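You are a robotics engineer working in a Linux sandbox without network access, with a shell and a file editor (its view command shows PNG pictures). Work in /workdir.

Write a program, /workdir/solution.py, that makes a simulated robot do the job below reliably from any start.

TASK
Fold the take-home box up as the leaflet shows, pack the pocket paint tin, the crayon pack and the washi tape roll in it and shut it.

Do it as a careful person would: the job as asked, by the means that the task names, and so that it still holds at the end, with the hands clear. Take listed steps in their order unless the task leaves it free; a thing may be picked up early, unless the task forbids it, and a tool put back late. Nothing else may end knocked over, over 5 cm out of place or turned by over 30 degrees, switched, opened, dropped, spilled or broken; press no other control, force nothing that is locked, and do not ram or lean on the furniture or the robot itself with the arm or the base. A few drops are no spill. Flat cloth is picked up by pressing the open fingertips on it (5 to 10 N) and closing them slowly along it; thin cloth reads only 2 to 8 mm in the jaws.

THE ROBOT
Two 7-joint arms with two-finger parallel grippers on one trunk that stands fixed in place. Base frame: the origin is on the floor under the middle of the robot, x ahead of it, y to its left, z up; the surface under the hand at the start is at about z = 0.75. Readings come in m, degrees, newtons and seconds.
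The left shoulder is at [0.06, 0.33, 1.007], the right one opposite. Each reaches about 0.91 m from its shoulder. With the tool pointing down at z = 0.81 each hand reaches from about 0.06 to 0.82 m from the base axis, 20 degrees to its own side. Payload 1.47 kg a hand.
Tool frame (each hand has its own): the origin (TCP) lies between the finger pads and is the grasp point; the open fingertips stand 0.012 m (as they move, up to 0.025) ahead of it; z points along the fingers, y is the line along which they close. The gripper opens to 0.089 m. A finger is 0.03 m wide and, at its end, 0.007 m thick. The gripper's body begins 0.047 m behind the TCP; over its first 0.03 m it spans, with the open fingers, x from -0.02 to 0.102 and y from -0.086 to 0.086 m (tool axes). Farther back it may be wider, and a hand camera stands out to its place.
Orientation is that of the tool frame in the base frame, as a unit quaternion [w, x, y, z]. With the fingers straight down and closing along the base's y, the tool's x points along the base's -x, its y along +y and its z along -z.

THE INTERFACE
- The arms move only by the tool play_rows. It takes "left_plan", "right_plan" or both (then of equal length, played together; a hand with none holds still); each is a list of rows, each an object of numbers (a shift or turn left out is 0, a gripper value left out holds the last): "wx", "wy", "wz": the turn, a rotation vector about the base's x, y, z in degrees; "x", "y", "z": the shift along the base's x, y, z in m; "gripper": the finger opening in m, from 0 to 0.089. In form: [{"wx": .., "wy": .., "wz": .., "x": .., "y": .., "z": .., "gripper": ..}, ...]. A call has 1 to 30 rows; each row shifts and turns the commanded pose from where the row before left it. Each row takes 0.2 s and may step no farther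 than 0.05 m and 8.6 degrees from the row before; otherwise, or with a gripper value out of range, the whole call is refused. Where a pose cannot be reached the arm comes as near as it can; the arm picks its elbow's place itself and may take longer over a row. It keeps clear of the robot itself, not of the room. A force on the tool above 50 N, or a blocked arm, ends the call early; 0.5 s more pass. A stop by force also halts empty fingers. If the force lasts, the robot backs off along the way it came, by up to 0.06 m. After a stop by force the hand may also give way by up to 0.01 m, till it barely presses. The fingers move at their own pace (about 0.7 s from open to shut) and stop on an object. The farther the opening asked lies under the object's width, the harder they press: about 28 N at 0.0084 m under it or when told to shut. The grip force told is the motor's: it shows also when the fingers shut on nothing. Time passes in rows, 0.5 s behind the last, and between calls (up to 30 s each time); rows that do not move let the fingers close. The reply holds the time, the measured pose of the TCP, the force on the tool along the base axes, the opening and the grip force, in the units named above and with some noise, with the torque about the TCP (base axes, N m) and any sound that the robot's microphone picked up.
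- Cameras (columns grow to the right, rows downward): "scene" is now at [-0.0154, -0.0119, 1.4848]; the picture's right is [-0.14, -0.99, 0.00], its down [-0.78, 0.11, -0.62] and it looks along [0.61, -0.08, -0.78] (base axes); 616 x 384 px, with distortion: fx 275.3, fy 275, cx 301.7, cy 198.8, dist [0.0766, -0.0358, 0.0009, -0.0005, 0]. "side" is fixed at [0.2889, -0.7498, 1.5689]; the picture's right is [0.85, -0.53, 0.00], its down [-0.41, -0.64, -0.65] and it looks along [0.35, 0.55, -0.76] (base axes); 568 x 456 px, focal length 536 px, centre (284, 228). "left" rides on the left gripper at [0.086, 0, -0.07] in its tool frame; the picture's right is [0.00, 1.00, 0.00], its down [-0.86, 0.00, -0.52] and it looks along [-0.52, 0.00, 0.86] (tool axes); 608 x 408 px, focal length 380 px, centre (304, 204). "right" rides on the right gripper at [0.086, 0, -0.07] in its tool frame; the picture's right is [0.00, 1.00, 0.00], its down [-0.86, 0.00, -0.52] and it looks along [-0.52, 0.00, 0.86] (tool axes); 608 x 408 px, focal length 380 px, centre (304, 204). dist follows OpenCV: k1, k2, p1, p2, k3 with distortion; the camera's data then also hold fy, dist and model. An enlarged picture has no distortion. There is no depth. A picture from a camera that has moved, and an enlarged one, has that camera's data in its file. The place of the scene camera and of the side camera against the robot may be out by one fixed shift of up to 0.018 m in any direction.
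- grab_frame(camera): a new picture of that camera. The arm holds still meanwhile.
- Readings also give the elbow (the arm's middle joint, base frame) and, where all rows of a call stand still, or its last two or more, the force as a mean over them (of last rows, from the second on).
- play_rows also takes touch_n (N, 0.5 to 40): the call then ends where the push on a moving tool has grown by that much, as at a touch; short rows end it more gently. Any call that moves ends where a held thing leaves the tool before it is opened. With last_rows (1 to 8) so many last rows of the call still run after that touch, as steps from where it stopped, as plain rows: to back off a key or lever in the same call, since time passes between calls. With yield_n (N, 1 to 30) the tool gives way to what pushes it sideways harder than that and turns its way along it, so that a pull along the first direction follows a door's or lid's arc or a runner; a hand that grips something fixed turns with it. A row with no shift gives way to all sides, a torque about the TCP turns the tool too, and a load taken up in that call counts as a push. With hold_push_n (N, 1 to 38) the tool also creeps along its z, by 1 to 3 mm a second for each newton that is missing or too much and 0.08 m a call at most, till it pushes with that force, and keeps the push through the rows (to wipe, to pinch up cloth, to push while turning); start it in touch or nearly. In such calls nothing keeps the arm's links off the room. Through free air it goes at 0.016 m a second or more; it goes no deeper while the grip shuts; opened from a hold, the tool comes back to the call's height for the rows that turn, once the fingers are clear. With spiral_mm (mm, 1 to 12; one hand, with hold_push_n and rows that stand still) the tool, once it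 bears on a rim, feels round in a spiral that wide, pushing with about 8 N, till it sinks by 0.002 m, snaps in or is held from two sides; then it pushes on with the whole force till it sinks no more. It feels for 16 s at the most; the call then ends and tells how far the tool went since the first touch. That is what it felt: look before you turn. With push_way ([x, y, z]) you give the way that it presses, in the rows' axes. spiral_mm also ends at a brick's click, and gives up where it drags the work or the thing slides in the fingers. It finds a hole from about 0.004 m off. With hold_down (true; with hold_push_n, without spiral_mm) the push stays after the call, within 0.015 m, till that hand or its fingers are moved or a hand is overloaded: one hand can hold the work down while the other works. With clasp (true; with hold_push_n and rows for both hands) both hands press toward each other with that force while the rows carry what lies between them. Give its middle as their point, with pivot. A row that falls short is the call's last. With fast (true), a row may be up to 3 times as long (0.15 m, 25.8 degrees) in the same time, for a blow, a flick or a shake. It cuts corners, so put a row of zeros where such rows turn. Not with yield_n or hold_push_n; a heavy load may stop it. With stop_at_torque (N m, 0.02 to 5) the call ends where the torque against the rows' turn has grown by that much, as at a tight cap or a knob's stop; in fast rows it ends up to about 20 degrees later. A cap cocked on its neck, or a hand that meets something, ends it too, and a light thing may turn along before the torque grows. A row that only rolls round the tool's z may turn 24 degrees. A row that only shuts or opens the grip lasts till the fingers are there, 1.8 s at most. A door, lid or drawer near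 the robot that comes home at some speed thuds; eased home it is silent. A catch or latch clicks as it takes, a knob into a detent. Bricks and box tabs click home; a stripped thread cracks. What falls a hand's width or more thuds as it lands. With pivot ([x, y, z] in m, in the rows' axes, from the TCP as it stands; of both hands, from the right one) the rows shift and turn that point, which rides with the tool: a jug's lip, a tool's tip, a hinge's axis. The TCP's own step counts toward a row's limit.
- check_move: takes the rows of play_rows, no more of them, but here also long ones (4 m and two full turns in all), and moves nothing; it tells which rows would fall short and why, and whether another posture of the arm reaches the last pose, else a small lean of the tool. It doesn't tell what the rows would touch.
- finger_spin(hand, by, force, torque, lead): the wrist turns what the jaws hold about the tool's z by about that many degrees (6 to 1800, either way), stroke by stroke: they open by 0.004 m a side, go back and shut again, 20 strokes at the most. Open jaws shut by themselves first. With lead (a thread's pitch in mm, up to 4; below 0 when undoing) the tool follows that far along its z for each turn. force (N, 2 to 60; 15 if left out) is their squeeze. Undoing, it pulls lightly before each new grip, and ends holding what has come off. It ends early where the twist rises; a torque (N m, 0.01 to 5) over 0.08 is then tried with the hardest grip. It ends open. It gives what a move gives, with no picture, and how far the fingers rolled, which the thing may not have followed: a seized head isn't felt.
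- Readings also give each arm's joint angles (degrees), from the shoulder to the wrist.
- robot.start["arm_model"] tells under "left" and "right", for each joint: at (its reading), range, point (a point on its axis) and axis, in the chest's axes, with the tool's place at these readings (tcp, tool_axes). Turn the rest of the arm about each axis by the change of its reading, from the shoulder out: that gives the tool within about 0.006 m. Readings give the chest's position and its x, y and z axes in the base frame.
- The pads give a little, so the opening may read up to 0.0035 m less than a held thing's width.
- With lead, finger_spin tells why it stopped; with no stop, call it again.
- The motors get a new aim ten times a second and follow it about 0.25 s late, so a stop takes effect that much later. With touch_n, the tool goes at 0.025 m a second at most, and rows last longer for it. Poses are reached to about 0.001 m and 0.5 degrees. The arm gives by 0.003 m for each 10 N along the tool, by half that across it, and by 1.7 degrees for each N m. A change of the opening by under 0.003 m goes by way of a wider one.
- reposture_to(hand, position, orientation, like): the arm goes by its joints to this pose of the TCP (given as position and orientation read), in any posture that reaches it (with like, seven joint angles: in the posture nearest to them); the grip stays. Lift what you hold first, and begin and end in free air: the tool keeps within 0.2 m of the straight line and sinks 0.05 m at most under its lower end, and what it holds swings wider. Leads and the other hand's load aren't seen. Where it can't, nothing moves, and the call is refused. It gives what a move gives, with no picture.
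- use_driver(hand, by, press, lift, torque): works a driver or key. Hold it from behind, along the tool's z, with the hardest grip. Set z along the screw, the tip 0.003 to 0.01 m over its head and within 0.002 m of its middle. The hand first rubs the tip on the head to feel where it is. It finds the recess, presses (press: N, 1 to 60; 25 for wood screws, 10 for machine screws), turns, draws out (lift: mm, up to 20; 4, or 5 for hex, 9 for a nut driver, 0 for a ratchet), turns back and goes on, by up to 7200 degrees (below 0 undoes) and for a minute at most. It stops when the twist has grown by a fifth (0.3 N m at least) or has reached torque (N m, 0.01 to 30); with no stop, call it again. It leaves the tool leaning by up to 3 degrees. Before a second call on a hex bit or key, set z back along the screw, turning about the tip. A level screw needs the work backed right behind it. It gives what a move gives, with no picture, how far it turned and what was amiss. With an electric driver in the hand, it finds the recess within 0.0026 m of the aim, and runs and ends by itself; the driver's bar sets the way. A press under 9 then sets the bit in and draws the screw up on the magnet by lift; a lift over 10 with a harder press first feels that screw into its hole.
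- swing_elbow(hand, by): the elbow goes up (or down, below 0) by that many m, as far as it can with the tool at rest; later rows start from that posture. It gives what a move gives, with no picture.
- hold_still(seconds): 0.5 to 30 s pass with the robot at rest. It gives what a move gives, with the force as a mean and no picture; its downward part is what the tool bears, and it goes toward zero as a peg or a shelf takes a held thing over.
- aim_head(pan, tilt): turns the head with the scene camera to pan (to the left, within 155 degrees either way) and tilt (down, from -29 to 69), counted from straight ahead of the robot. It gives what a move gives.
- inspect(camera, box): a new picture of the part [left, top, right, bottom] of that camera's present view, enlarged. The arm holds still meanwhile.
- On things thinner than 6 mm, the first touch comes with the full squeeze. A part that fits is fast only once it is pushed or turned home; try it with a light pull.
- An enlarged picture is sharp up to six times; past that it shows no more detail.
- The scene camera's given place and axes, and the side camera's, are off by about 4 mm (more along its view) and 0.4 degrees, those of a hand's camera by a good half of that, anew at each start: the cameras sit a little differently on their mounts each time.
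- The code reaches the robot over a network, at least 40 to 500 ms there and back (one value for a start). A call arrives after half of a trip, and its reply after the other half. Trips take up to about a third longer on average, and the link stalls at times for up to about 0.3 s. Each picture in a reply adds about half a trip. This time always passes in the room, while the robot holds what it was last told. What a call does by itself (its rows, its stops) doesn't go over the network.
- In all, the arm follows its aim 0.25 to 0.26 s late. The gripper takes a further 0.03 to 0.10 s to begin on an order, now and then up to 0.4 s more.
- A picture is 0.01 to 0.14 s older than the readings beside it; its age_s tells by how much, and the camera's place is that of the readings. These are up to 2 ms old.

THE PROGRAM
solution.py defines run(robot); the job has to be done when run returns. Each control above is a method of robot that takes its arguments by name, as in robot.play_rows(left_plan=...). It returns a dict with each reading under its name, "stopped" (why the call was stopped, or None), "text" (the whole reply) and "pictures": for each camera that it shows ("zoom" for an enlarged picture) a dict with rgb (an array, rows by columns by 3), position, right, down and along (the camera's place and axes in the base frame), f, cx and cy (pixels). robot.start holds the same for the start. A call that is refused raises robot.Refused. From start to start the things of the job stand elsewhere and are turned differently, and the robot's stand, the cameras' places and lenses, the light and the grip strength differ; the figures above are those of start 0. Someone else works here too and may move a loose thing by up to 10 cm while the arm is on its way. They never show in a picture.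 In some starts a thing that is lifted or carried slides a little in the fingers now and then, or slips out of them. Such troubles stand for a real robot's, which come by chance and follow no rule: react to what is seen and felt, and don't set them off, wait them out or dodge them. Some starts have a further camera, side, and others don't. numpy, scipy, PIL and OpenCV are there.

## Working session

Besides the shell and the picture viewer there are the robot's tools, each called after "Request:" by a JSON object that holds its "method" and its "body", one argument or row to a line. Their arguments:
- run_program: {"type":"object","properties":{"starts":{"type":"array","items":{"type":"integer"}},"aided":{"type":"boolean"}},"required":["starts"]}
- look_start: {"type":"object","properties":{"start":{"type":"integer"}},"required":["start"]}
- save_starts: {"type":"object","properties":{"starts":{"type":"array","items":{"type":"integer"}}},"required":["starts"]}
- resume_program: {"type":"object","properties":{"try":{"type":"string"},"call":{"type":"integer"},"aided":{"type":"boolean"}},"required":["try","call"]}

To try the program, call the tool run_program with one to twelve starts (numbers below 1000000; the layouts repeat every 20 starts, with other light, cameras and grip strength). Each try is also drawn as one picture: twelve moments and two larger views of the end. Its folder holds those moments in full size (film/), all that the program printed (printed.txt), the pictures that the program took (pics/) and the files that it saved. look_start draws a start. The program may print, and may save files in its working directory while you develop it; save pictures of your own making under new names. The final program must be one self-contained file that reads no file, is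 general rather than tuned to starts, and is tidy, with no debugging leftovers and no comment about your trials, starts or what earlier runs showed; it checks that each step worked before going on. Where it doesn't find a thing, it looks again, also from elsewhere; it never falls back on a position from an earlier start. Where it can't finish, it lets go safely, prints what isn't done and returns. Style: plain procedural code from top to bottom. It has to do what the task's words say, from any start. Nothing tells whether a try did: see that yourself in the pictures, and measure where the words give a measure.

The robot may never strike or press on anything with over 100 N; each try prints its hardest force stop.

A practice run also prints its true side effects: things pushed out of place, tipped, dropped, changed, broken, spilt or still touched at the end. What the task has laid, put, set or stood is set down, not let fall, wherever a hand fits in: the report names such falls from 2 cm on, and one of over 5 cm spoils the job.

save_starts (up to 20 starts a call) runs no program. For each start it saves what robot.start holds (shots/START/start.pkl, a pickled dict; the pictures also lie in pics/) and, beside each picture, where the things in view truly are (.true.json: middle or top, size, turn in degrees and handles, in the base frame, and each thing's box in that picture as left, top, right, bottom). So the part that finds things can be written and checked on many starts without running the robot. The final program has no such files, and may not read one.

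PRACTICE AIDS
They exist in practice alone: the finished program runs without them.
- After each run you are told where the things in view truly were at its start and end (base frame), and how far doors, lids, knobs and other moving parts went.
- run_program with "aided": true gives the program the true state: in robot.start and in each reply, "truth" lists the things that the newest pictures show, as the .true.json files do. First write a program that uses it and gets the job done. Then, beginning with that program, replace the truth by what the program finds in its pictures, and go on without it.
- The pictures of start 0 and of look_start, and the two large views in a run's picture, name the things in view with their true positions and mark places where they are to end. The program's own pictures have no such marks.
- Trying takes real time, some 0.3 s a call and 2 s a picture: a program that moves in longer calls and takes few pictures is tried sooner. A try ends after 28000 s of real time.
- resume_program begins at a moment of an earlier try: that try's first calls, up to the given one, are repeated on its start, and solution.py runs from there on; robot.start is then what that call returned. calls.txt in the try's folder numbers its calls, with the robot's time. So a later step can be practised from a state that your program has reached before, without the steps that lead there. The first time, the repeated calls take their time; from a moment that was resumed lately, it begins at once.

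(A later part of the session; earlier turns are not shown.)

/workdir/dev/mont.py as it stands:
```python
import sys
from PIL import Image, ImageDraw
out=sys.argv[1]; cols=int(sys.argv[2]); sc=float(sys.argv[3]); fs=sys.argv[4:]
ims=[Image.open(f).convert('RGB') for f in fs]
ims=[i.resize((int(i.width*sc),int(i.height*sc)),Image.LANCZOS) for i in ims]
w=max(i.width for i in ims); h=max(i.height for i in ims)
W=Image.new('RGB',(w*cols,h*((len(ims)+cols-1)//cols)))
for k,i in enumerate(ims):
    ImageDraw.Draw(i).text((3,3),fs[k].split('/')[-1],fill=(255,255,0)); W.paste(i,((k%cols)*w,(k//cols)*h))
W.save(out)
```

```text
truly, parts that move: take-home box left side turns from 90 (shut) to 0 (open) degrees: -0 at the start, -0 to 158.5 on the way, 89.3 at the end; take-home box left back ear turns from 90 (shut) to 0 (open) degrees: 0 at the start, -68.2 to 163.2 on the way, 89.4 at the end; take-home box left front ear turns from 90 (shut) to 0 (open) degrees: -0 at the start, -68.2 to 155.9 on the way, 89.6 at the end; take-home box back wall turns from 90 (shut) to 0 (open) degrees: -0 at the start, -0 to 90.5 on the way, 87.6 at the end; take-home box front wall turns from 90 (shut) to 0 (open) degrees: -0 at the start, -0 to 90.6 on the way, 89.5 at the end; take-home box wall top turns from 90 (shut) to 0 (open) degrees: -0 at the start, -0 to 119.4 on the way, 91.2 at the end; take-home box left lid wing turns from 90 (shut) to 0 (open) degrees: 0 at the start, 0 to 168.3 on the way, 89.3 at the end; take-home box inner wall turns from 90 (shut) to 0 (open) degrees: -0 at the start, -0 to 98.1 on the way, 88.1 at the end
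The box is folded, packed and shut.

start 707: the program ran to its end; ended at 926 s after 467 calls; force stops 1, the hardest at 50 N; side effects: none; picture: runs/112_start707/film.png
truly, at the start (base frame, m): take-home box middle [0.469, -0.135, 0.751], turned 164.0 degrees; pocket paint tin middle [0.474, 0.206, 0.759], turned 72.0 degrees; take-home box inside top [0.469, -0.136, 0.753], turned 164.0 degrees; crayon pack middle [0.673, 0.221, 0.759], turned 165.0 degrees; washi tape roll middle [0.373, 0.113, 0.759], turned 45.0 degrees; take-home box back wall middle [0.438, -0.243, 0.751], turned to -0.0 degrees (shut 90.0, open 0.0); take-home box right side middle [0.365, -0.104, 0.751], turned to -0.0 degrees (shut 90.0, open 0.0); take-home box right back ear middle [0.334, -0.213, 0.751], turned to 0.0 degrees (shut 90.0, open 0.0); take-home box left side middle [0.573, -0.165, 0.751], turned to -0.0 degrees (shut 90.0, open 0.0); take-home box front wall middle [0.501, -0.026, 0.751], turned to -0.0 degrees (shut 90.0, open 0.0); take-home box left back ear middle [0.542, -0.273, 0.751], turned to 0.0 degrees (shut 90.0, open 0.0); take-home box right front ear middle [0.397, 0.004, 0.751], turned to -0.0 degrees (shut 90.0, open 0.0); take-home box wall top middle [0.509, 0.003, 0.751], turned to -0.0 degrees (shut 90.0, open 0.0); take-home box lid middle [0.408, -0.347, 0.751], turned to 0.0 degrees (shut 90.0, open 0.0); take-home box inner wall middle [0.517, 0.031, 0.751], turned to -0.0 degrees (shut 90.0, open 0.0); take-home box right lid wing middle [0.313, -0.323, 0.751], turned to 0.0 degrees (shut 90.0, open 0.0)
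truly, at the end (base frame, m): take-home box middle [0.455, -0.114, 0.751], turned 179.0 degrees; pocket paint tin middle [0.423, -0.146, 0.762], turned 89.0 degrees; take-home box inside top [0.455, -0.116, 0.753], turned 179.0 degrees; crayon pack middle [0.487, -0.137, 0.762], turned 89.0 degrees; washi tape roll middle [0.433, -0.073, 0.762], turned -1.0 degrees; take-home box right back ear middle [0.401, -0.196, 0.778], turned to 89.5 degrees (shut 90.0, open 0.0); take-home box back wall middle [0.454, -0.202, 0.778], turned to 87.6 degrees (shut 90.0, open 0.0); take-home box left back ear middle [0.506, -0.199, 0.778], turned to 89.5 degrees (shut 90.0, open 0.0)
truly, parts that move: take-home box back wall turns from 90 (shut) to 0 (open) degrees: -0 at the start, -0 to 90.5 on the way, 87.6 at the end; take-home box right side turns from 90 (shut) to 0 (open) degrees: -0 at the start, -0 to 156.2 on the way, 89.7 at the end; take-home box right back ear turns from 90 (shut) to 0 (open) degrees: 0 at the start, -62 to 162.3 on the way, 89.5 at the end; take-home box left side turns from 90 (shut) to 0 (open) degrees: -0 at the start, -0 to 155.7 on the way, 89.7 at the end; take-home box front wall turns from 90 (shut) to 0 (open) degrees: -0 at the start, -0.1 to 90.9 on the way, 89.5 at the end; take-home box left back ear turns from 90 (shut) to 0 (open) degrees: 0 at the start, -58.6 to 162.8 on the way, 89.5 at the end; take-home box right front ear turns from 90 (shut) to 0 (open) degrees: -0 at the start, -62 to 155.9 on the way, 89.6 at the end; take-home box wall top turns from 90 (shut) to 0 (open) degrees: -0 at the start, -0 to 121.1 on the way, 93.9 at the end
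Could not fold the first side: the right hand was stopped in row 15 (left hand): the force on the tool passed its limit at 50 N (the readings are from after the stop); the commanded pose is now the measured one.
The box is folded, packed and shut.

start 708: the program ran to its end; ended at 828 s after 473 calls; force stops 0; side effects: none; picture: runs/112_start708/film.png
truly, at the start (base frame, m): take-home box middle [0.521, -0.175, 0.751], turned 175.0 degrees; pocket paint tin middle [0.538, 0.287, 0.759], turned -56.0 degrees; take-home box inside top [0.521, -0.177, 0.753], turned 175.0 degrees; crayon pack middle [0.581, 0.148, 0.759], turned -72.0 degrees; washi tape roll middle [0.493, 0.088, 0.759], turned 75.0 degrees; take-home box right back ear middle [0.403, -0.277, 0.751], turned to 0.0 degrees (shut 90.0, open 0.0); take-home box back wall middle [0.511, -0.288, 0.751], turned to -0.0 degrees (shut 90.0, open 0.0); take-home box right side middle [0.413, -0.165, 0.751], turned to -0.0 degrees (shut 90.0, open 0.0); take-home box right lid wing middle [0.403, -0.389, 0.751], turned to 0.0 degrees (shut 90.0, open 0.0); take-home box lid middle [0.501, -0.395, 0.751], turned to 0.0 degrees (shut 90.0, open 0.0); take-home box left back ear middle [0.618, -0.297, 0.751], turned to 0.0 degrees (shut 90.0, open 0.0); take-home box left side middle [0.629, -0.185, 0.751], turned to -0.0 degrees (shut 90.0, open 0.0); take-home box right front ear middle [0.424, -0.053, 0.751], turned to -0.0 degrees (shut 90.0, open 0.0); take-home box front wall middle [0.532, -0.062, 0.751], turned to -0.0 degrees (shut 90.0, open 0.0); take-home box left lid wing middle [0.597, -0.408, 0.751], turned to 0.0 degrees (shut 90.0, open 0.0); take-home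 box wall top middle [0.535, -0.032, 0.751], turned to -0.0 degrees (shut 90.0, open 0.0)
truly, at the end (base frame, m): take-home box middle [0.482, -0.084, 0.751], turned -178.0 degrees; pocket paint tin middle [0.451, -0.116, 0.762], turned -87.0 degrees; take-home box inside top [0.482, -0.085, 0.753], turned -178.0 degrees; crayon pack middle [0.517, -0.11, 0.762], turned -88.0 degrees; washi tape roll middle [0.463, -0.044, 0.762], turned 19.0 degrees; take-home box right back ear middle [0.433, -0.169, 0.778], turned to 89.5 degrees (shut 90.0, open 0.0); take-home box back wall middle [0.486, -0.171, 0.778], turned to 87.6 degrees (shut 90.0, open 0.0)
truly, parts that move: take-home box right back ear turns from 90 (shut) to 0 (open) degrees: 0 at the start, -59.8 to 159.5 on the way, 89.5 at the end; take-home box back wall turns from 90 (shut) to 0 (open) degrees: -0 at the start, -0.1 to 90.5 on the way, 87.6 at the end; take-home box right side turns from 90 (shut) to 0 (open) degrees: -0 at the start, -0 to 155.8 on the way, 89.6 at the end; take-home box right lid wing turns from 90 (shut) to 0 (open) degrees: 0 at the start, 0 to 165.2 on the way, 88.2 at the end; take-home box lid turns from 90 (shut) to 0 (open) degrees: 0 at the start, -0.3 to 92.8 on the way, 92.8 at the end; take-home box left back ear turns from 90 (shut) to 0 (open) degrees: 0 at the start, -59.9 to 162.9 on the way, 89.5 at the end; take-home box left side turns from 90 (shut) to 0 (open) degrees: -0 at the start, -0 to 156.1 on the way, 89.6 at the end; take-home box right front ear turns from 90 (shut) to 0 (open) degrees: -0 at the start, -59.9 to 155.1 on the way, 89.6 at the end
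The box is folded, packed and shut.

start 709: the program ran to its end; ended at 903 s after 458 calls; force stops 0; side effects: none; picture: runs/112_start709/film.png
truly, at the start (base frame, m): take-home box middle [0.473, -0.188, 0.751], turned 172.0 degrees; pocket paint tin middle [0.507, 0.24, 0.759], turned -123.0 degrees; take-home box inside top [0.473, -0.19, 0.753], turned 172.0 degrees; crayon pack middle [0.544, 0.082, 0.759], turned -95.0 degrees; washi tape roll middle [0.415, 0.09, 0.759], turned -125.0 degrees; take-home box right side middle [0.366, -0.173, 0.751], turned to -0.0 degrees (shut 90.0, open 0.0); take-home box front wall middle [0.49, -0.076, 0.751], turned to -0.0 degrees (shut 90.0, open 0.0); take-home box right front ear middle [0.383, -0.061, 0.751], turned to -0.0 degrees (shut 90.0, open 0.0); take-home box wall top middle [0.494, -0.046, 0.751], turned to -0.0 degrees (shut 90.0, open 0.0); take-home box back wall middle [0.457, -0.3, 0.751], turned to -0.0 degrees (shut 90.0, open 0.0); take-home box right back ear middle [0.35, -0.284, 0.751], turned to 0.0 degrees (shut 90.0, open 0.0); take-home box left side middle [0.58, -0.203, 0.751], turned to -0.0 degrees (shut 90.0, open 0.0); take-home box inner wall middle [0.498, -0.017, 0.751], turned to -0.0 degrees (shut 90.0, open 0.0); take-home box left front ear middle [0.596, -0.092, 0.751], turned to -0.0 degrees (shut 90.0, open 0.0); take-home box left back ear middle [0.564, -0.315, 0.751], turned to 0.0 degrees (shut 90.0, open 0.0); take-home box lid middle [0.442, -0.407, 0.751], turned to -0.0 degrees (shut 90.0, open 0.0)
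truly, at the end (base frame, m): take-home box middle [0.467, -0.088, 0.751], turned -178.0 degrees; pocket paint tin middle [0.439, -0.119, 0.762], turned -88.0 degrees; take-home box inside top [0.467, -0.09, 0.753], turned -178.0 degrees; crayon pack middle [0.497, -0.111, 0.762], turned -88.0 degrees; washi tape roll middle [0.437, -0.047, 0.762], turned -168.0 degrees; take-home box right back ear middle [0.418, -0.173, 0.778], turned to 89.5 degrees (shut 90.0, open 0.0); take-home box back wall middle [0.47, -0.176, 0.778], turned to 87.6 degrees (shut 90.0, open 0.0)
truly, parts that move: take-home box right side turns from 90 (shut) to 0 (open) degrees: -0 at the start, -0 to 156.6 on the way, 89.7 at the end; take-home box front wall turns from 90 (shut) to 0 (open) degrees: -0 at the start, -0 to 90.6 on the way, 89.5 at the end; take-home box right front ear turns from 90 (shut) to 0 (open) degrees: -0 at the start, -63.2 to 155.3 on the way, 89.6 at the end; take-home box wall top turns from 90 (shut) to 0 (open) degrees: -0 at the start, -0 to 121.9 on the way, 93.8 at the end; take-home box back wall turns from 90 (shut) to 0 (open) degrees: -0 at the start, -0.2 to 90.5 on the way, 87.6 at the end; take-home box right back ear turns from 90 (shut) to 0 (open) degrees: 0 at the start, -63.1 to 161.9 on the way, 89.5 at the end; take-home box left side turns from 90 (shut) to 0 (open) degrees: -0 at the start, -0 to 158.5 on the way, 89.7 at the end; take-home box inner wall turns from 90 (shut) to 0 (open) degrees: -0 at the start, -0 to 108.8 on the way, 85.4 at the end
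The box is folded, packed and shut.

start 710: the program ran to its end; ended at 904 s after 471 calls; force stops 0; side effects: none; picture: runs/112_start710/film.png
truly, at the start (base frame, m): take-home box middle [0.516, -0.171, 0.751], turned 155.0 degrees; pocket paint tin middle [0.467, 0.125, 0.759], turned -51.0 degrees; take-home box inside top [0.515, -0.172, 0.753], turned 155.0 degrees; crayon pack middle [0.692, 0.108, 0.759], turned -137.0 degrees; washi tape roll middle [0.629, 0.201, 0.759], turned 63.0 degrees; take-home box right side middle [0.417, -0.125, 0.751], turned to -0.0 degrees (shut 90.0, open 0.0); take-home box right back ear middle [0.37, -0.227, 0.751], turned to 0.0 degrees (shut 90.0, open 0.0); take-home box back wall middle [0.468, -0.273, 0.751], turned to -0.0 degrees (shut 90.0, open 0.0); take-home box right front ear middle [0.465, -0.023, 0.751], turned to -0.0 degrees (shut 90.0, open 0.0); take-home box front wall middle [0.563, -0.068, 0.751], turned to -0.0 degrees (shut 90.0, open 0.0); take-home box right lid wing middle [0.332, -0.333, 0.751], turned to 0.0 degrees (shut 90.0, open 0.0); take-home box left side middle [0.614, -0.216, 0.751], turned to -0.0 degrees (shut 90.0, open 0.0); take-home box wall top middle [0.576, -0.041, 0.751], turned to -0.0 degrees (shut 90.0, open 0.0); take-home box lid middle [0.422, -0.371, 0.751], turned to 0.0 degrees (shut 90.0, open 0.0); take-home box left back ear middle [0.566, -0.318, 0.751], turned to 0.0 degrees (shut 90.0, open 0.0); take-home box inner wall middle [0.588, -0.014, 0.751], turned to -0.0 degrees (shut 90.0, open 0.0)
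truly, at the end (base frame, m): take-home box middle [0.48, -0.089, 0.751], turned -179.0 degrees; pocket paint tin middle [0.444, -0.119, 0.762], turned -88.0 degrees; take-home box inside top [0.48, -0.091, 0.753], turned -179.0 degrees; crayon pack middle [0.512, -0.114, 0.762], turned -89.0 degrees; washi tape roll middle [0.46, -0.047, 0.762], turned 18.0 degrees; take-home box right back ear middle [0.43, -0.174, 0.778], turned to 89.5 degrees (shut 90.0, open 0.0); take-home box back wall middle [0.482, -0.177, 0.778], turned to 87.6 degrees (shut 90.0, open 0.0)
truly, parts that move: take-home box right side turns from 90 (shut) to 0 (open) degrees: -0 at the start, -0 to 154.5 on the way, 89.3 at the end; take-home box right back ear turns from 90 (shut) to 0 (open) degrees: 0 at the start, -55.7 to 163 on the way, 89.5 at the end; take-home box back wall turns from 90 (shut) to 0 (open) degrees: -0 at the start, -0.1 to 90.5 on the way, 87.6 at the end; take-home box right front ear turns from 90 (shut) to 0 (open) degrees: -0 at the start, -55.8 to 154.9 on the way, 89.6 at the end; take-home box front wall turns from 90 (shut) to 0 (open) degrees: -0 at the start, -0 to 90.6 on the way, 89.5 at the end; take-home box right lid wing turns from 90 (shut) to 0 (open) degrees: 0 at the start, 0 to 163.8 on the way, 89.9 at the end; take-home box left side turns from 90 (shut) to 0 (open) degrees: -0 at the start, -0 to 155.9 on the way, 89.3 at the end; take-home box wall top turns from 90 (shut) to 0 (open) degrees: -0 at the start, -0 to 122 on the way, 89.1 at the end
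Could not fold the far wing: the far wing does not stand square.
The box is folded, packed and shut.

start 711: the program ran to its end; ended at 822 s after 479 calls; force stops 0; side effects: none; picture: runs/112_start711/film.png
truly, at the start (base frame, m): take-home box middle [0.43, -0.298, 0.751], turned -169.0 degrees; pocket paint tin middle [0.39, 0.173, 0.759], turned -114.0 degrees; take-home box inside top [0.431, -0.299, 0.753], turned -169.0 degrees; crayon pack middle [0.566, -0.051, 0.759], turned 10.0 degrees; washi tape roll middle [0.297, -0.018, 0.759], turned 42.0 degrees; take-home box front wall middle [0.409, -0.186, 0.751], turned to -0.0 degrees (shut 90.0, open 0.0); take-home box right side middle [0.324, -0.318, 0.751], turned to -0.0 degrees (shut 90.0, open 0.0); take-home box wall top middle [0.404, -0.157, 0.751], turned to -0.0 degrees (shut 90.0, open 0.0); take-home box right front ear middle [0.303, -0.207, 0.751], turned to -0.0 degrees (shut 90.0, open 0.0); take-home box inner wall middle [0.398, -0.128, 0.751], turned to -0.0 degrees (shut 90.0, open 0.0); take-home box left side middle [0.537, -0.277, 0.751], turned to -0.0 degrees (shut 90.0, open 0.0); take-home box left front ear middle [0.516, -0.167, 0.751], turned to -0.0 degrees (shut 90.0, open 0.0); take-home box back wall middle [0.452, -0.409, 0.751], turned to -0.0 degrees (shut 90.0, open 0.0); take-home box right back ear middle [0.345, -0.428, 0.751], turned to 0.0 degrees (shut 90.0, open 0.0); take-home box left back ear middle [0.558, -0.388, 0.751], turned to 0.0 degrees (shut 90.0, open 0.0); take-home box lid middle [0.472, -0.515, 0.751], turned to 0.0 degrees (shut 90.0, open 0.0)
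truly, at the end (base frame, m): take-home box middle [0.426, -0.14, 0.751], turned -176.0 degrees; pocket paint tin middle [0.392, -0.172, 0.762], turned -86.0 degrees; take-home box inside top [0.427, -0.142, 0.753], turned -176.0 degrees; crayon pack middle [0.46, -0.166, 0.762], turned 94.0 degrees; washi tape roll middle [0.408, -0.096, 0.762], turned 0.0 degrees; take-home box right back ear middle [0.38, -0.227, 0.778], turned to 89.5 degrees (shut 90.0, open 0.0); take-home box back wall middle [0.433, -0.228, 0.778], turned to 87.6 degrees (shut 90.0, open 0.0); folded painting t-shirt middle [0.639, 0.525, 0.781], turned -89.0 degrees; take-home box left back ear middle [0.485, -0.22, 0.778], turned to 89.5 degrees (shut 90.0, open 0.0); folded painting t-shirt middle [0.642, 0.53, 0.76], turned -91.0 degrees; take-home box right lid wing middle [0.349, -0.149, 0.784], turned to 89.0 degrees (shut 90.0, open 0.0); take-home box lid middle [0.427, -0.147, 0.805], turned to 92.0 degrees (shut 90.0, open 0.0); take-home box right side middle [0.345, -0.146, 0.778], turned to 89.6 degrees (shut 90.0, open 0.0)
truly, parts that move: take-home box front wall turns from 90 (shut) to 0 (open) degrees: -0 at the start, -0 to 90.8 on the way, 89.5 at the end; take-home box right side turns from 90 (shut) to 0 (open) degrees: -0 at the start, -0.1 to 158 on the way, 89.6 at the end; take-home box wall top turns from 90 (shut) to 0 (open) degrees: -0 at the start, -0.1 to 120 on the way, 93.1 at the end; take-home box right front ear turns from 90 (shut) to 0 (open) degrees: -0 at the start, -68.1 to 154.1 on the way, 89.6 at the end; take-home box inner wall turns from 90 (shut) to 0 (open) degrees: -0 at the start, -0.1 to 109.5 on the way, 86.1 at the end; take-home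 box left side turns from 90 (shut) to 0 (open) degrees: -0 at the start, -0 to 158.6 on the way, 89.6 at the end; take-home box left front ear turns from 90 (shut) to 0 (open) degrees: -0 at the start, -67.7 to 155.2 on the way, 89.6 at the end; take-home box back wall turns from 90 (shut) to 0 (open) degrees: -0 at the start, -0.2 to 90.5 on the way, 87.6 at the end
The box is folded, packed and shut.
```

```bash
cd /workdir; files=""; for s in 700 701 702 703 704 705 706 707 708 709 710 711; do d=runs/112_start$s; f=$(ls $d/pics/*zoom.png | tail -4 | head -1); g=$(ls $d/pics/*zoom.png | tail -1); files="$files $f $g"; done; python dev/mont.py /tmp/end112.png 6 0.45 $files
```

```text
(no output)
```

View /tmp/end112.png

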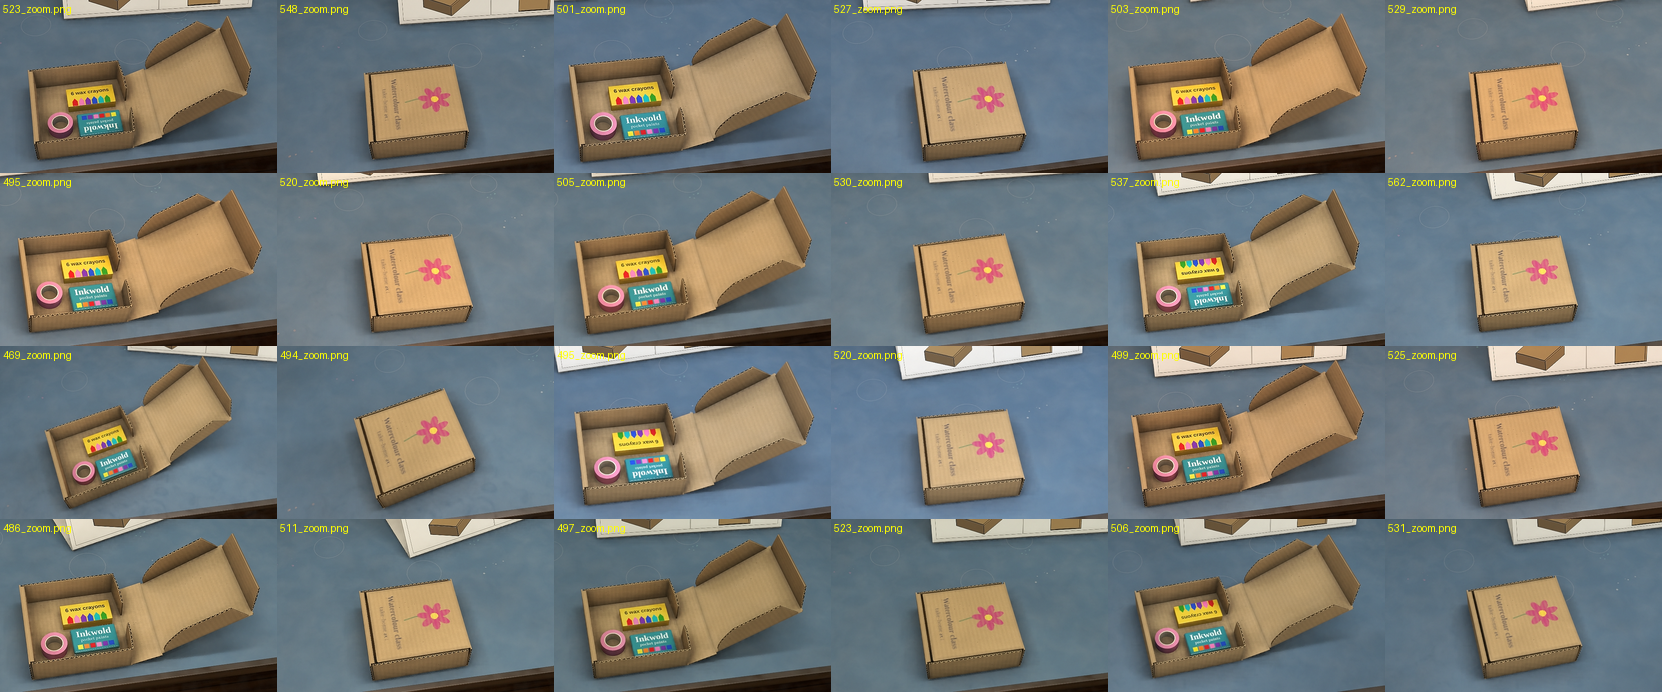

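Request:
{"method": "run_program", "body": {
  "starts": [712,713,714,715,716,717,718,719]
}}

```text
start 712: the program ran to its end; ended at 851 s after 424 calls; force stops 0; side effects: none; picture: runs/113_start712/film.png
truly, at the start (base frame, m): take-home box middle [0.452, -0.082, 0.751], turned -166.0 degrees; pocket paint tin middle [0.487, 0.203, 0.759], turned 154.0 degrees; take-home box inside top [0.453, -0.084, 0.753], turned -166.0 degrees; crayon pack middle [0.686, 0.113, 0.759], turned -118.0 degrees; washi tape roll middle [0.363, 0.16, 0.759], turned -82.0 degrees; take-home box back wall middle [0.481, -0.192, 0.751], turned to -0.0 degrees (shut 90.0, open 0.0); take-home box right side middle [0.348, -0.109, 0.751], turned to -0.0 degrees (shut 90.0, open 0.0); take-home box left side middle [0.557, -0.055, 0.751], turned to -0.0 degrees (shut 90.0, open 0.0); take-home box right back ear middle [0.376, -0.218, 0.751], turned to 0.0 degrees (shut 90.0, open 0.0); take-home box front wall middle [0.424, 0.028, 0.751], turned to -0.0 degrees (shut 90.0, open 0.0); take-home box left back ear middle [0.585, -0.164, 0.751], turned to 0.0 degrees (shut 90.0, open 0.0); take-home box inner wall middle [0.409, 0.085, 0.751], turned to -0.0 degrees (shut 90.0, open 0.0); take-home box right front ear middle [0.32, 0.0, 0.751], turned to -0.0 degrees (shut 90.0, open 0.0); take-home box wall top middle [0.417, 0.057, 0.751], turned to -0.0 degrees (shut 90.0, open 0.0); take-home box left front ear middle [0.529, 0.054, 0.751], turned to -0.0 degrees (shut 90.0, open 0.0); take-home box lid middle [0.508, -0.296, 0.751], turned to 0.0 degrees (shut 90.0, open 0.0)
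truly, at the end (base frame, m): take-home box middle [0.44, -0.122, 0.751], turned -178.0 degrees; pocket paint tin middle [0.406, -0.158, 0.762], turned 92.0 degrees; take-home box inside top [0.44, -0.124, 0.753], turned -178.0 degrees; crayon pack middle [0.472, -0.15, 0.762], turned -88.0 degrees; washi tape roll middle [0.414, -0.086, 0.762], turned -125.0 degrees; take-home box right back ear middle [0.39, -0.207, 0.778], turned to 89.5 degrees (shut 90.0, open 0.0); take-home box back wall middle [0.443, -0.21, 0.778], turned to 87.6 degrees (shut 90.0, open 0.0); take-home box left back ear middle [0.495, -0.204, 0.778], turned to 89.5 degrees (shut 90.0, open 0.0)
truly, parts that move: take-home box back wall turns from 90 (shut) to 0 (open) degrees: -0 at the start, -0 to 90.5 on the way, 87.6 at the end; take-home box right side turns from 90 (shut) to 0 (open) degrees: -0 at the start, -0 to 156.4 on the way, 89.6 at the end; take-home box left side turns from 90 (shut) to 0 (open) degrees: -0 at the start, -0 to 158.7 on the way, 89.6 at the end; take-home box right back ear turns from 90 (shut) to 0 (open) degrees: 0 at the start, -62.8 to 162.5 on the way, 89.5 at the end; take-home box front wall turns from 90 (shut) to 0 (open) degrees: -0 at the start, -0 to 90.6 on the way, 89.5 at the end; take-home box left back ear turns from 90 (shut) to 0 (open) degrees: 0 at the start, -68.3 to 162.5 on the way, 89.5 at the end; take-home box inner wall turns from 90 (shut) to 0 (open) degrees: -0 at the start, -1.6 to 108.9 on the way, 85.5 at the end; take-home box right front ear turns from 90 (shut) to 0 (open) degrees: -0 at the start, -62.9 to 154.9 on the way, 89.6 at the end
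The box is folded, packed and shut.

start 713: the program ran to its end; ended at 781 s after 456 calls; force stops 0; side effects: none; picture: runs/113_start713/film.png
truly, at the start (base frame, m): take-home box middle [0.565, -0.163, 0.751], turned -170.0 degrees; pocket paint tin middle [0.445, 0.148, 0.759], turned -5.0 degrees; take-home box inside top [0.565, -0.164, 0.753], turned -170.0 degrees; crayon pack middle [0.614, 0.158, 0.759], turned 79.0 degrees; washi tape roll middle [0.561, 0.303, 0.759], turned -30.0 degrees; take-home box right side middle [0.458, -0.182, 0.751], turned to -0.0 degrees (shut 90.0, open 0.0); take-home box right front ear middle [0.438, -0.071, 0.751], turned to -0.0 degrees (shut 90.0, open 0.0); take-home box right back ear middle [0.479, -0.293, 0.751], turned to 0.0 degrees (shut 90.0, open 0.0); take-home box front wall middle [0.545, -0.051, 0.751], turned to -0.0 degrees (shut 90.0, open 0.0); take-home box back wall middle [0.585, -0.274, 0.751], turned to -0.0 degrees (shut 90.0, open 0.0); take-home box wall top middle [0.539, -0.022, 0.751], turned to -0.0 degrees (shut 90.0, open 0.0); take-home box inner wall middle [0.534, 0.007, 0.751], turned to -0.0 degrees (shut 90.0, open 0.0); take-home box right lid wing middle [0.509, -0.401, 0.751], turned to 0.0 degrees (shut 90.0, open 0.0); take-home box left side middle [0.671, -0.143, 0.751], turned to -0.0 degrees (shut 90.0, open 0.0); take-home box lid middle [0.605, -0.38, 0.751], turned to 0.0 degrees (shut 90.0, open 0.0); take-home box left front ear middle [0.651, -0.033, 0.751], turned to -0.0 degrees (shut 90.0, open 0.0)
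truly, at the end (base frame, m): take-home box middle [0.479, -0.089, 0.751], turned -177.0 degrees; pocket paint tin middle [0.452, -0.122, 0.762], turned -87.0 degrees; take-home box inside top [0.479, -0.09, 0.753], turned -177.0 degrees; crayon pack middle [0.511, -0.114, 0.762], turned 93.0 degrees; washi tape roll middle [0.458, -0.051, 0.762], turned -72.0 degrees; take-home box right back ear middle [0.431, -0.175, 0.778], turned to 89.5 degrees (shut 90.0, open 0.0); take-home box back wall middle [0.483, -0.176, 0.778], turned to 87.6 degrees (shut 90.0, open 0.0)
truly, parts that move: take-home box right side turns from 90 (shut) to 0 (open) degrees: -0 at the start, -0 to 155 on the way, 89.5 at the end; take-home box right front ear turns from 90 (shut) to 0 (open) degrees: -0 at the start, -57.6 to 153.9 on the way, 89.6 at the end; take-home box right back ear turns from 90 (shut) to 0 (open) degrees: 0 at the start, -57.6 to 165.6 on the way, 89.5 at the end; take-home box front wall turns from 90 (shut) to 0 (open) degrees: -0 at the start, -0 to 90.6 on the way, 89.5 at the end; take-home box back wall turns from 90 (shut) to 0 (open) degrees: -0 at the start, -0 to 90.5 on the way, 87.6 at the end; take-home box wall top turns from 90 (shut) to 0 (open) degrees: -0 at the start, -0.1 to 122 on the way, 93 at the end; take-home box inner wall turns from 90 (shut) to 0 (open) degrees: -0 at the start, -1.6 to 108.8 on the way, 86.2 at the end; take-home box right lid wing turns from 90 (shut) to 0 (open) degrees: 0 at the start, 0 to 162.5 on the way, 88 at the end
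The box is folded, packed and shut.

start 714: the program ran to its end; ended at 1070 s after 503 calls; force stops 2, the hardest at 50 N; side effects: none; picture: runs/113_start714/film.png
truly, at the start (base frame, m): take-home box middle [0.447, -0.215, 0.751], turned 164.0 degrees; pocket paint tin middle [0.424, 0.073, 0.759], turned 156.0 degrees; take-home box inside top [0.447, -0.217, 0.753], turned 164.0 degrees; crayon pack middle [0.539, 0.148, 0.759], turned 42.0 degrees; washi tape roll middle [0.32, 0.08, 0.759], turned 12.0 degrees; take-home box back wall middle [0.417, -0.324, 0.751], turned to -0.0 degrees (shut 90.0, open 0.0); take-home box right back ear middle [0.313, -0.295, 0.751], turned to 0.0 degrees (shut 90.0, open 0.0); take-home box right side middle [0.343, -0.186, 0.751], turned to -0.0 degrees (shut 90.0, open 0.0); take-home box inner wall middle [0.494, -0.049, 0.751], turned to -0.0 degrees (shut 90.0, open 0.0); take-home box left back ear middle [0.521, -0.352, 0.751], turned to 0.0 degrees (shut 90.0, open 0.0); take-home box left side middle [0.552, -0.244, 0.751], turned to -0.0 degrees (shut 90.0, open 0.0); take-home box lid middle [0.388, -0.428, 0.751], turned to 0.0 degrees (shut 90.0, open 0.0); take-home box right lid wing middle [0.293, -0.406, 0.751], turned to 0.0 degrees (shut 90.0, open 0.0); take-home box front wall middle [0.478, -0.106, 0.751], turned to -0.0 degrees (shut 90.0, open 0.0); take-home box right front ear middle [0.373, -0.078, 0.751], turned to -0.0 degrees (shut 90.0, open 0.0); take-home box wall top middle [0.486, -0.077, 0.751], turned to -0.0 degrees (shut 90.0, open 0.0)
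truly, at the end (base frame, m): take-home box middle [0.427, -0.129, 0.751], turned 180.0 degrees; pocket paint tin middle [0.397, -0.161, 0.762], turned 89.0 degrees; take-home box inside top [0.427, -0.131, 0.753], turned 180.0 degrees; crayon pack middle [0.456, -0.158, 0.762], turned 90.0 degrees; washi tape roll middle [0.406, -0.09, 0.762], turned -33.0 degrees; take-home box right back ear middle [0.374, -0.212, 0.778], turned to 89.5 degrees (shut 90.0, open 0.0); take-home box back wall middle [0.426, -0.217, 0.778], turned to 87.6 degrees (shut 90.0, open 0.0); take-home box left back ear middle [0.479, -0.213, 0.778], turned to 89.5 degrees (shut 90.0, open 0.0); folded painting t-shirt middle [0.639, 0.575, 0.781], turned -89.0 degrees; folded painting t-shirt middle [0.642, 0.58, 0.76], turned -91.0 degrees; take-home box lid middle [0.427, -0.136, 0.804], turned to 92.9 degrees (shut 90.0, open 0.0); take-home box right lid wing middle [0.35, -0.132, 0.783], turned to 89.7 degrees (shut 90.0, open 0.0)
truly, parts that move: take-home box back wall turns from 90 (shut) to 0 (open) degrees: -0 at the start, -0.1 to 90.5 on the way, 87.6 at the end; take-home box right back ear turns from 90 (shut) to 0 (open) degrees: 0 at the start, -62.9 to 158.9 on the way, 89.5 at the end; take-home box right side turns from 90 (shut) to 0 (open) degrees: -0 at the start, -0 to 156.5 on the way, 90.1 at the end; take-home box inner wall turns from 90 (shut) to 0 (open) degrees: -0 at the start, -0 to 108.8 on the way, 87.1 at the end; take-home box left back ear turns from 90 (shut) to 0 (open) degrees: 0 at the start, -68.7 to 162.5 on the way, 89.5 at the end; take-home box left side turns from 90 (shut) to 0 (open) degrees: -0 at the start, -0 to 158.5 on the way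, 89.8 at the end; take-home box lid turns from 90 (shut) to 0 (open) degrees: 0 at the start, -0.3 to 92.9 on the way, 92.9 at the end; take-home box right lid wing turns from 90 (shut) to 0 (open) degrees: 0 at the start, 0 to 163.8 on the way, 89.7 at the end
Could not fold the first side: the right hand was stopped in row 22 (left hand): the force on the tool passed its limit at 50 N (the readings are from after the stop); the commanded pose is now the measured one.
The box is folded, packed and shut.

start 715: the program ran to its end; ended at 859 s after 474 calls; force stops 0; side effects: none; picture: runs/113_start715/film.png
truly, at the start (base frame, m): take-home box middle [0.534, -0.188, 0.751], turned -176.0 degrees; pocket paint tin middle [0.459, 0.109, 0.759], turned 85.0 degrees; take-home box inside top [0.534, -0.189, 0.753], turned -176.0 degrees; crayon pack middle [0.596, 0.254, 0.759], turned 3.0 degrees; washi tape roll middle [0.615, 0.07, 0.759], turned -56.0 degrees; take-home box right side middle [0.426, -0.195, 0.751], turned to -0.0 degrees (shut 90.0, open 0.0); take-home box right back ear middle [0.434, -0.308, 0.751], turned to 0.0 degrees (shut 90.0, open 0.0); take-home box right front ear middle [0.418, -0.083, 0.751], turned to -0.0 degrees (shut 90.0, open 0.0); take-home box back wall middle [0.542, -0.301, 0.751], turned to -0.0 degrees (shut 90.0, open 0.0); take-home box front wall middle [0.526, -0.075, 0.751], turned to -0.0 degrees (shut 90.0, open 0.0); take-home box wall top middle [0.524, -0.045, 0.751], turned to -0.0 degrees (shut 90.0, open 0.0); take-home box inner wall middle [0.522, -0.015, 0.751], turned to -0.0 degrees (shut 90.0, open 0.0); take-home box right lid wing middle [0.453, -0.419, 0.751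], turned to 0.0 degrees (shut 90.0, open 0.0); take-home box left side middle [0.642, -0.18, 0.751], turned to -0.0 degrees (shut 90.0, open 0.0); take-home box lid middle [0.55, -0.408, 0.751], turned to 0.0 degrees (shut 90.0, open 0.0); take-home box left back ear middle [0.65, -0.292, 0.751], turned to 0.0 degrees (shut 90.0, open 0.0)
truly, at the end (base frame, m): take-home box middle [0.479, -0.082, 0.751], turned -177.0 degrees; pocket paint tin middle [0.446, -0.113, 0.762], turned 93.0 degrees; take-home box inside top [0.479, -0.084, 0.753], turned -177.0 degrees; crayon pack middle [0.513, -0.103, 0.762], turned -88.0 degrees; washi tape roll middle [0.452, -0.043, 0.762], turned -23.0 degrees; take-home box right back ear middle [0.431, -0.168, 0.778], turned to 89.5 degrees (shut 90.0, open 0.0); take-home box back wall middle [0.483, -0.17, 0.778], turned to 87.6 degrees (shut 90.0, open 0.0)
truly, parts that move: take-home box right side turns from 90 (shut) to 0 (open) degrees: -0 at the start, -0 to 157.8 on the way, 89.6 at the end; take-home box right back ear turns from 90 (shut) to 0 (open) degrees: 0 at the start, -66.8 to 162.4 on the way, 89.5 at the end; take-home box right front ear turns from 90 (shut) to 0 (open) degrees: -0 at the start, -66.9 to 156.2 on the way, 89.6 at the end; take-home box back wall turns from 90 (shut) to 0 (open) degrees: -0 at the start, -0.3 to 90.5 on the way, 87.6 at the end; take-home box front wall turns from 90 (shut) to 0 (open) degrees: -0 at the start, -0 to 90.6 on the way, 89.5 at the end; take-home box wall top turns from 90 (shut) to 0 (open) degrees: -0 at the start, -0 to 119.3 on the way, 93.6 at the end; take-home box inner wall turns from 90 (shut) to 0 (open) degrees: -0 at the start, -1.6 to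 109.8 on the way, 85.6 at the end; take-home box right lid wing turns from 90 (shut) to 0 (open) degrees: 0 at the start, 0 to 159.8 on the way, 88 at the end
Could not pack the items: the fingers met something over the paint tin.
The box is folded, packed and shut.

start 716: the program ran to its end; ended at 834 s after 449 calls; force stops 0; side effects: none; picture: runs/113_start716/film.png
truly, at the start (base frame, m): take-home box middle [0.397, -0.087, 0.751], turned 158.0 degrees; pocket paint tin middle [0.412, 0.322, 0.759], turned -126.0 degrees; take-home box inside top [0.397, -0.089, 0.753], turned 158.0 degrees; crayon pack middle [0.562, 0.312, 0.759], turned 35.0 degrees; washi tape roll middle [0.351, 0.167, 0.759], turned -43.0 degrees; take-home box left side middle [0.498, -0.128, 0.751], turned to -0.0 degrees (shut 90.0, open 0.0); take-home box left front ear middle [0.539, -0.023, 0.751], turned to -0.0 degrees (shut 90.0, open 0.0); take-home box front wall middle [0.439, 0.018, 0.751], turned to -0.0 degrees (shut 90.0, open 0.0); take-home box left back ear middle [0.456, -0.232, 0.751], turned to 0.0 degrees (shut 90.0, open 0.0); take-home box back wall middle [0.355, -0.192, 0.751], turned to -0.0 degrees (shut 90.0, open 0.0); take-home box wall top middle [0.451, 0.046, 0.751], turned to -0.0 degrees (shut 90.0, open 0.0); take-home box right side middle [0.297, -0.047, 0.751], turned to -0.0 degrees (shut 90.0, open 0.0); take-home box inner wall middle [0.462, 0.073, 0.751], turned to -0.0 degrees (shut 90.0, open 0.0); box leaflet middle [0.721, -0.158, 0.883], turned -92.0 degrees; take-home box right front ear middle [0.339, 0.057, 0.751], turned to -0.0 degrees (shut 90.0, open 0.0); take-home box right back ear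 middle [0.255, -0.151, 0.751], turned to 0.0 degrees (shut 90.0, open 0.0)
truly, at the end (base frame, m): take-home box middle [0.398, -0.075, 0.751], turned -173.0 degrees; pocket paint tin middle [0.366, -0.108, 0.762], turned -83.0 degrees; take-home box inside top [0.398, -0.077, 0.753], turned -173.0 degrees; crayon pack middle [0.429, -0.095, 0.762], turned 96.0 degrees; washi tape roll middle [0.375, -0.034, 0.762], turned -80.0 degrees; take-home box right back ear middle [0.355, -0.164, 0.778], turned to 89.5 degrees (shut 90.0, open 0.0); take-home box back wall middle [0.408, -0.162, 0.778], turned to 87.6 degrees (shut 90.0, open 0.0)
truly, parts that move: take-home box left side turns from 90 (shut) to 0 (open) degrees: -0 at the start, -0 to 159.6 on the way, 89.7 at the end; take-home box left front ear turns from 90 (shut) to 0 (open) degrees: -0 at the start, -72.6 to 155.9 on the way, 89.6 at the end; take-home box front wall turns from 90 (shut) to 0 (open) degrees: -0 at the start, -0 to 90.6 on the way, 89.5 at the end; take-home box left back ear turns from 90 (shut) to 0 (open) degrees: 0 at the start, -72.5 to 163.6 on the way, 89.5 at the end; take-home box back wall turns from 90 (shut) to 0 (open) degrees: -0 at the start, -0.3 to 90.5 on the way, 87.6 at the end; take-home box wall top turns from 90 (shut) to 0 (open) degrees: -0 at the start, -0 to 123 on the way, 93.9 at the end; take-home box right side turns from 90 (shut) to 0 (open) degrees: -0 at the start, -0 to 158.3 on the way, 89.7 at the end; take-home box inner wall turns from 90 (shut) to 0 (open) degrees: -0 at the start, -1.6 to 109.9 on the way, 85.4 at the end
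The box is folded, packed and shut.

start 717: the program ran to its end; ended at 772 s after 423 calls; force stops 0; side effects: none; picture: runs/113_start717/film.png
truly, at the start (base frame, m): take-home box middle [0.426, -0.091, 0.751], turned -176.0 degrees; pocket paint tin middle [0.6, 0.184, 0.759], turned 176.0 degrees; take-home box inside top [0.426, -0.093, 0.753], turned -176.0 degrees; crayon pack middle [0.458, 0.234, 0.759], turned 96.0 degrees; washi tape roll middle [0.328, 0.152, 0.759], turned -96.0 degrees; take-home box back wall middle [0.434, -0.204, 0.751], turned to -0.0 degrees (shut 90.0, open 0.0); take-home box right back ear middle [0.326, -0.211, 0.751], turned to 0.0 degrees (shut 90.0, open 0.0); take-home box left back ear middle [0.542, -0.196, 0.751], turned to 0.0 degrees (shut 90.0, open 0.0); take-home box right side middle [0.318, -0.098, 0.751], turned to -0.0 degrees (shut 90.0, open 0.0); take-home box left side middle [0.534, -0.083, 0.751], turned to -0.0 degrees (shut 90.0, open 0.0); take-home box lid middle [0.441, -0.312, 0.751], turned to 0.0 degrees (shut 90.0, open 0.0); take-home box right lid wing middle [0.344, -0.322, 0.751], turned to 0.0 degrees (shut 90.0, open 0.0); take-home box left lid wing middle [0.539, -0.308, 0.751], turned to 0.0 degrees (shut 90.0, open 0.0); take-home box front wall middle [0.418, 0.022, 0.751], turned to -0.0 degrees (shut 90.0, open 0.0); box leaflet middle [0.721, -0.187, 0.883], turned -88.0 degrees; take-home box inner wall middle [0.414, 0.081, 0.751], turned to -0.0 degrees (shut 90.0, open 0.0)
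truly, at the end (base frame, m): take-home box middle [0.422, -0.132, 0.751], turned -178.0 degrees; pocket paint tin middle [0.386, -0.167, 0.762], turned 93.0 degrees; take-home box inside top [0.422, -0.134, 0.753], turned -178.0 degrees; crayon pack middle [0.453, -0.159, 0.762], turned 92.0 degrees; washi tape roll middle [0.394, -0.095, 0.762], turned -148.0 degrees; take-home box right back ear middle [0.372, -0.217, 0.778], turned to 89.4 degrees (shut 90.0, open 0.0); take-home box back wall middle [0.424, -0.22, 0.778], turned to 87.6 degrees (shut 90.0, open 0.0); take-home box left back ear middle [0.476, -0.214, 0.778], turned to 89.4 degrees (shut 90.0, open 0.0); folded painting t-shirt middle [0.639, 0.575, 0.781], turned -89.0 degrees; take-home box lid middle [0.422, -0.139, 0.805], turned to 92.3 degrees (shut 90.0, open 0.0); folded painting t-shirt middle [0.642, 0.58, 0.76], turned -91.0 degrees; take-home box right lid wing middle [0.344, -0.138, 0.784], turned to 88.0 degrees (shut 90.0, open 0.0); take-home box right side middle [0.34, -0.134, 0.778], turned to 89.3 degrees (shut 90.0, open 0.0)
truly, parts that move: take-home box back wall turns from 90 (shut) to 0 (open) degrees: -0 at the start, -0.1 to 90.5 on the way, 87.6 at the end; take-home box right back ear turns from 90 (shut) to 0 (open) degrees: 0 at the start, -59.1 to 163.6 on the way, 89.4 at the end; take-home box left back ear turns from 90 (shut) to 0 (open) degrees: 0 at the start, -61.3 to 161.7 on the way, 89.4 at the end; take-home box right side turns from 90 (shut) to 0 (open) degrees: -0 at the start, -0 to 155.4 on the way, 89.3 at the end; take-home box left side turns from 90 (shut) to 0 (open) degrees: -0 at the start, -0 to 156.6 on the way, 89.3 at the end; take-home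 box lid turns from 90 (shut) to 0 (open) degrees: 0 at the start, -0.2 to 92.3 on the way, 92.3 at the end; take-home box right lid wing turns from 90 (shut) to 0 (open) degrees: 0 at the start, 0 to 162.5 on the way, 88 at the end; take-home box left lid wing turns from 90 (shut) to 0 (open) degrees: 0 at the start, 0 to 168.5 on the way, 89.9 at the end
The box is folded, packed and shut.

start 718: the program ran to its end; ended at 877 s after 458 calls; force stops 0; side effects: none; picture: runs/113_start718/film.png
truly, at the start (base frame, m): take-home box middle [0.437, -0.002, 0.751], turned -179.0 degrees; pocket paint tin middle [0.483, 0.27, 0.759], turned -160.0 degrees; take-home box inside top [0.437, -0.004, 0.753], turned -179.0 degrees; crayon pack middle [0.258, 0.113, 0.759], turned -72.0 degrees; washi tape roll middle [0.317, 0.206, 0.759], turned -91.0 degrees; take-home box inner wall middle [0.435, 0.171, 0.751], turned to -0.0 degrees (shut 90.0, open 0.0); take-home box wall top middle [0.435, 0.141, 0.751], turned to -0.0 degrees (shut 90.0, open 0.0); take-home box back wall middle [0.438, -0.115, 0.751], turned to -0.0 degrees (shut 90.0, open 0.0); take-home box front wall middle [0.435, 0.111, 0.751], turned to -0.0 degrees (shut 90.0, open 0.0); take-home box left back ear middle [0.546, -0.113, 0.751], turned to 0.0 degrees (shut 90.0, open 0.0); take-home box left side middle [0.545, -0.001, 0.751], turned to -0.0 degrees (shut 90.0, open 0.0); take-home box left front ear middle [0.543, 0.112, 0.751], turned to -0.0 degrees (shut 90.0, open 0.0); take-home box right back ear middle [0.33, -0.116, 0.751], turned to 0.0 degrees (shut 90.0, open 0.0); take-home box right side middle [0.329, -0.003, 0.751], turned to -0.0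 degrees (shut 90.0, open 0.0); take-home box right front ear middle [0.327, 0.109, 0.751], turned to -0.0 degrees (shut 90.0, open 0.0); take-home box lid middle [0.44, -0.223, 0.751], turned to 0.0 degrees (shut 90.0, open 0.0)
truly, at the end (base frame, m): take-home box middle [0.35, -0.032, 0.751], turned -165.0 degrees; pocket paint tin middle [0.327, -0.077, 0.762], turned 107.0 degrees; take-home box inside top [0.35, -0.034, 0.753], turned -165.0 degrees; crayon pack middle [0.389, -0.057, 0.762], turned -75.0 degrees; washi tape roll middle [0.321, -0.007, 0.762], turned -120.0 degrees; folded painting t-shirt middle [0.589, 0.675, 0.781], turned -89.0 degrees; take-home box wall top middle [0.327, 0.049, 0.804], turned to 93.9 degrees (shut 90.0, open 0.0)
truly, parts that move: take-home box inner wall turns from 90 (shut) to 0 (open) degrees: -0 at the start, -1.6 to 109.6 on the way, 85.3 at the end; take-home box wall top turns from 90 (shut) to 0 (open) degrees: -0 at the start, -0 to 124.3 on the way, 93.9 at the end; take-home box back wall turns from 90 (shut) to 0 (open) degrees: -0 at the start, -0.2 to 90.5 on the way, 87.6 at the end; take-home box front wall turns from 90 (shut) to 0 (open) degrees: -0 at the start, -0 to 90.6 on the way, 89.5 at the end; take-home box left back ear turns from 90 (shut) to 0 (open) degrees: 0 at the start, -70 to 162.4 on the way, 89.5 at the end; take-home box left side turns from 90 (shut) to 0 (open) degrees: -0 at the start, -0 to 158.8 on the way, 89.7 at the end; take-home box left front ear turns from 90 (shut) to 0 (open) degrees: -0 at the start, -70.1 to 154.2 on the way, 89.6 at the end; take-home box right back ear turns from 90 (shut) to 0 (open) degrees: 0 at the start, -66.6 to 162.8 on the way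, 89.5 at the end
The box is folded, packed and shut.

start 719: the program ran to its end; ended at 1007 s after 481 calls; force stops 0; side effects: none; picture: runs/113_start719/film.png
truly, at the start (base frame, m): take-home box middle [0.582, -0.269, 0.751], turned 165.0 degrees; pocket paint tin middle [0.568, 0.116, 0.759], turned -138.0 degrees; take-home box inside top [0.582, -0.27, 0.753], turned 165.0 degrees; crayon pack middle [0.687, 0.01, 0.759], turned 154.0 degrees; washi tape roll middle [0.515, 0.012, 0.759], turned -104.0 degrees; take-home box right side middle [0.478, -0.24, 0.751], turned to -0.0 degrees (shut 90.0, open 0.0); folded painting t-shirt middle [0.789, 0.526, 0.781], turned -89.0 degrees; take-home box right back ear middle [0.449, -0.349, 0.751], turned to 0.0 degrees (shut 90.0, open 0.0); take-home box right front ear middle [0.508, -0.132, 0.751], turned to -0.0 degrees (shut 90.0, open 0.0); folded painting t-shirt middle [0.792, 0.53, 0.76], turned -91.0 degrees; take-home box back wall middle [0.553, -0.378, 0.751], turned to -0.0 degrees (shut 90.0, open 0.0); take-home box front wall middle [0.612, -0.159, 0.751], turned to -0.0 degrees (shut 90.0, open 0.0); take-home box wall top middle [0.62, -0.131, 0.751], turned to -0.0 degrees (shut 90.0, open 0.0); take-home box right lid wing middle [0.429, -0.46, 0.751], turned to 0.0 degrees (shut 90.0, open 0.0); take-home box inner wall middle [0.628, -0.102, 0.751], turned to -0.0 degrees (shut 90.0, open 0.0); take-home box lid middle [0.524, -0.482, 0.751], turned to 0.0 degrees (shut 90.0, open 0.0)
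truly, at the end (base frame, m): take-home box middle [0.514, -0.054, 0.751], turned -180.0 degrees; pocket paint tin middle [0.479, -0.091, 0.762], turned -89.0 degrees; take-home box inside top [0.514, -0.056, 0.753], turned -180.0 degrees; crayon pack middle [0.543, -0.081, 0.762], turned 90.0 degrees; washi tape roll middle [0.489, -0.014, 0.762], turned -149.0 degrees
truly, parts that move: take-home box right side turns from 90 (shut) to 0 (open) degrees: -0 at the start, -0 to 158.4 on the way, 89.7 at the end; take-home box right back ear turns from 90 (shut) to 0 (open) degrees: 0 at the start, -69.1 to 162.9 on the way, 89.5 at the end; take-home box right front ear turns from 90 (shut) to 0 (open) degrees: -0 at the start, -69.2 to 155.5 on the way, 89.6 at the end; take-home box back wall turns from 90 (shut) to 0 (open) degrees: -0 at the start, -0.1 to 90.5 on the way, 87.6 at the end; take-home box front wall turns from 90 (shut) to 0 (open) degrees: -0 at the start, -0 to 90.5 on the way, 89.5 at the end; take-home box wall top turns from 90 (shut) to 0 (open) degrees: -0 at the start, -0 to 120.3 on the way, 93.8 at the end; take-home box right lid wing turns from 90 (shut) to 0 (open) degrees: 0 at the start, 0 to 163 on the way, 89.8 at the end; take-home box inner wall turns from 90 (shut) to 0 (open) degrees: -0 at the start, -0 to 109.1 on the way, 85.4 at the end
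The box is folded, packed and shut.
```

```bash
cd /workdir; files=""; for s in 712 713 714 715 716 717 718 719; do d=runs/113_start$s; f=$(ls $d/pics/*zoom.png | tail -4 | head -1); g=$(ls $d/pics/*zoom.png | tail -1); files="$files $f $g"; done; python dev/mont.py /tmp/end113.png 4 0.55 $files; cmp solution.py dev/final_v4.py && cmp solution.py runs/113_start719/solution.py && echo "solution.py is the file that was run"; grep -nE "open\(|pickle|truth|DEV|OPT" solution.py; cat runs/11[23]_*/printed.txt | grep -v "^The box is" | cut -c1-130
```

```text
solution.py is the file that was run
Could not pack the items: the paint tin is not in the fingers.
Could not fold the first side: the right hand was stopped in row 15 (left hand): the force on the tool passed its limit at 50 N (t
Could not fold the far wing: the far wing does not stand square.
Could not fold the first side: the right hand was stopped in row 22 (left hand): the force on the tool passed its limit at 50 N (t
Could not pack the items: the fingers met something over the paint tin.
```

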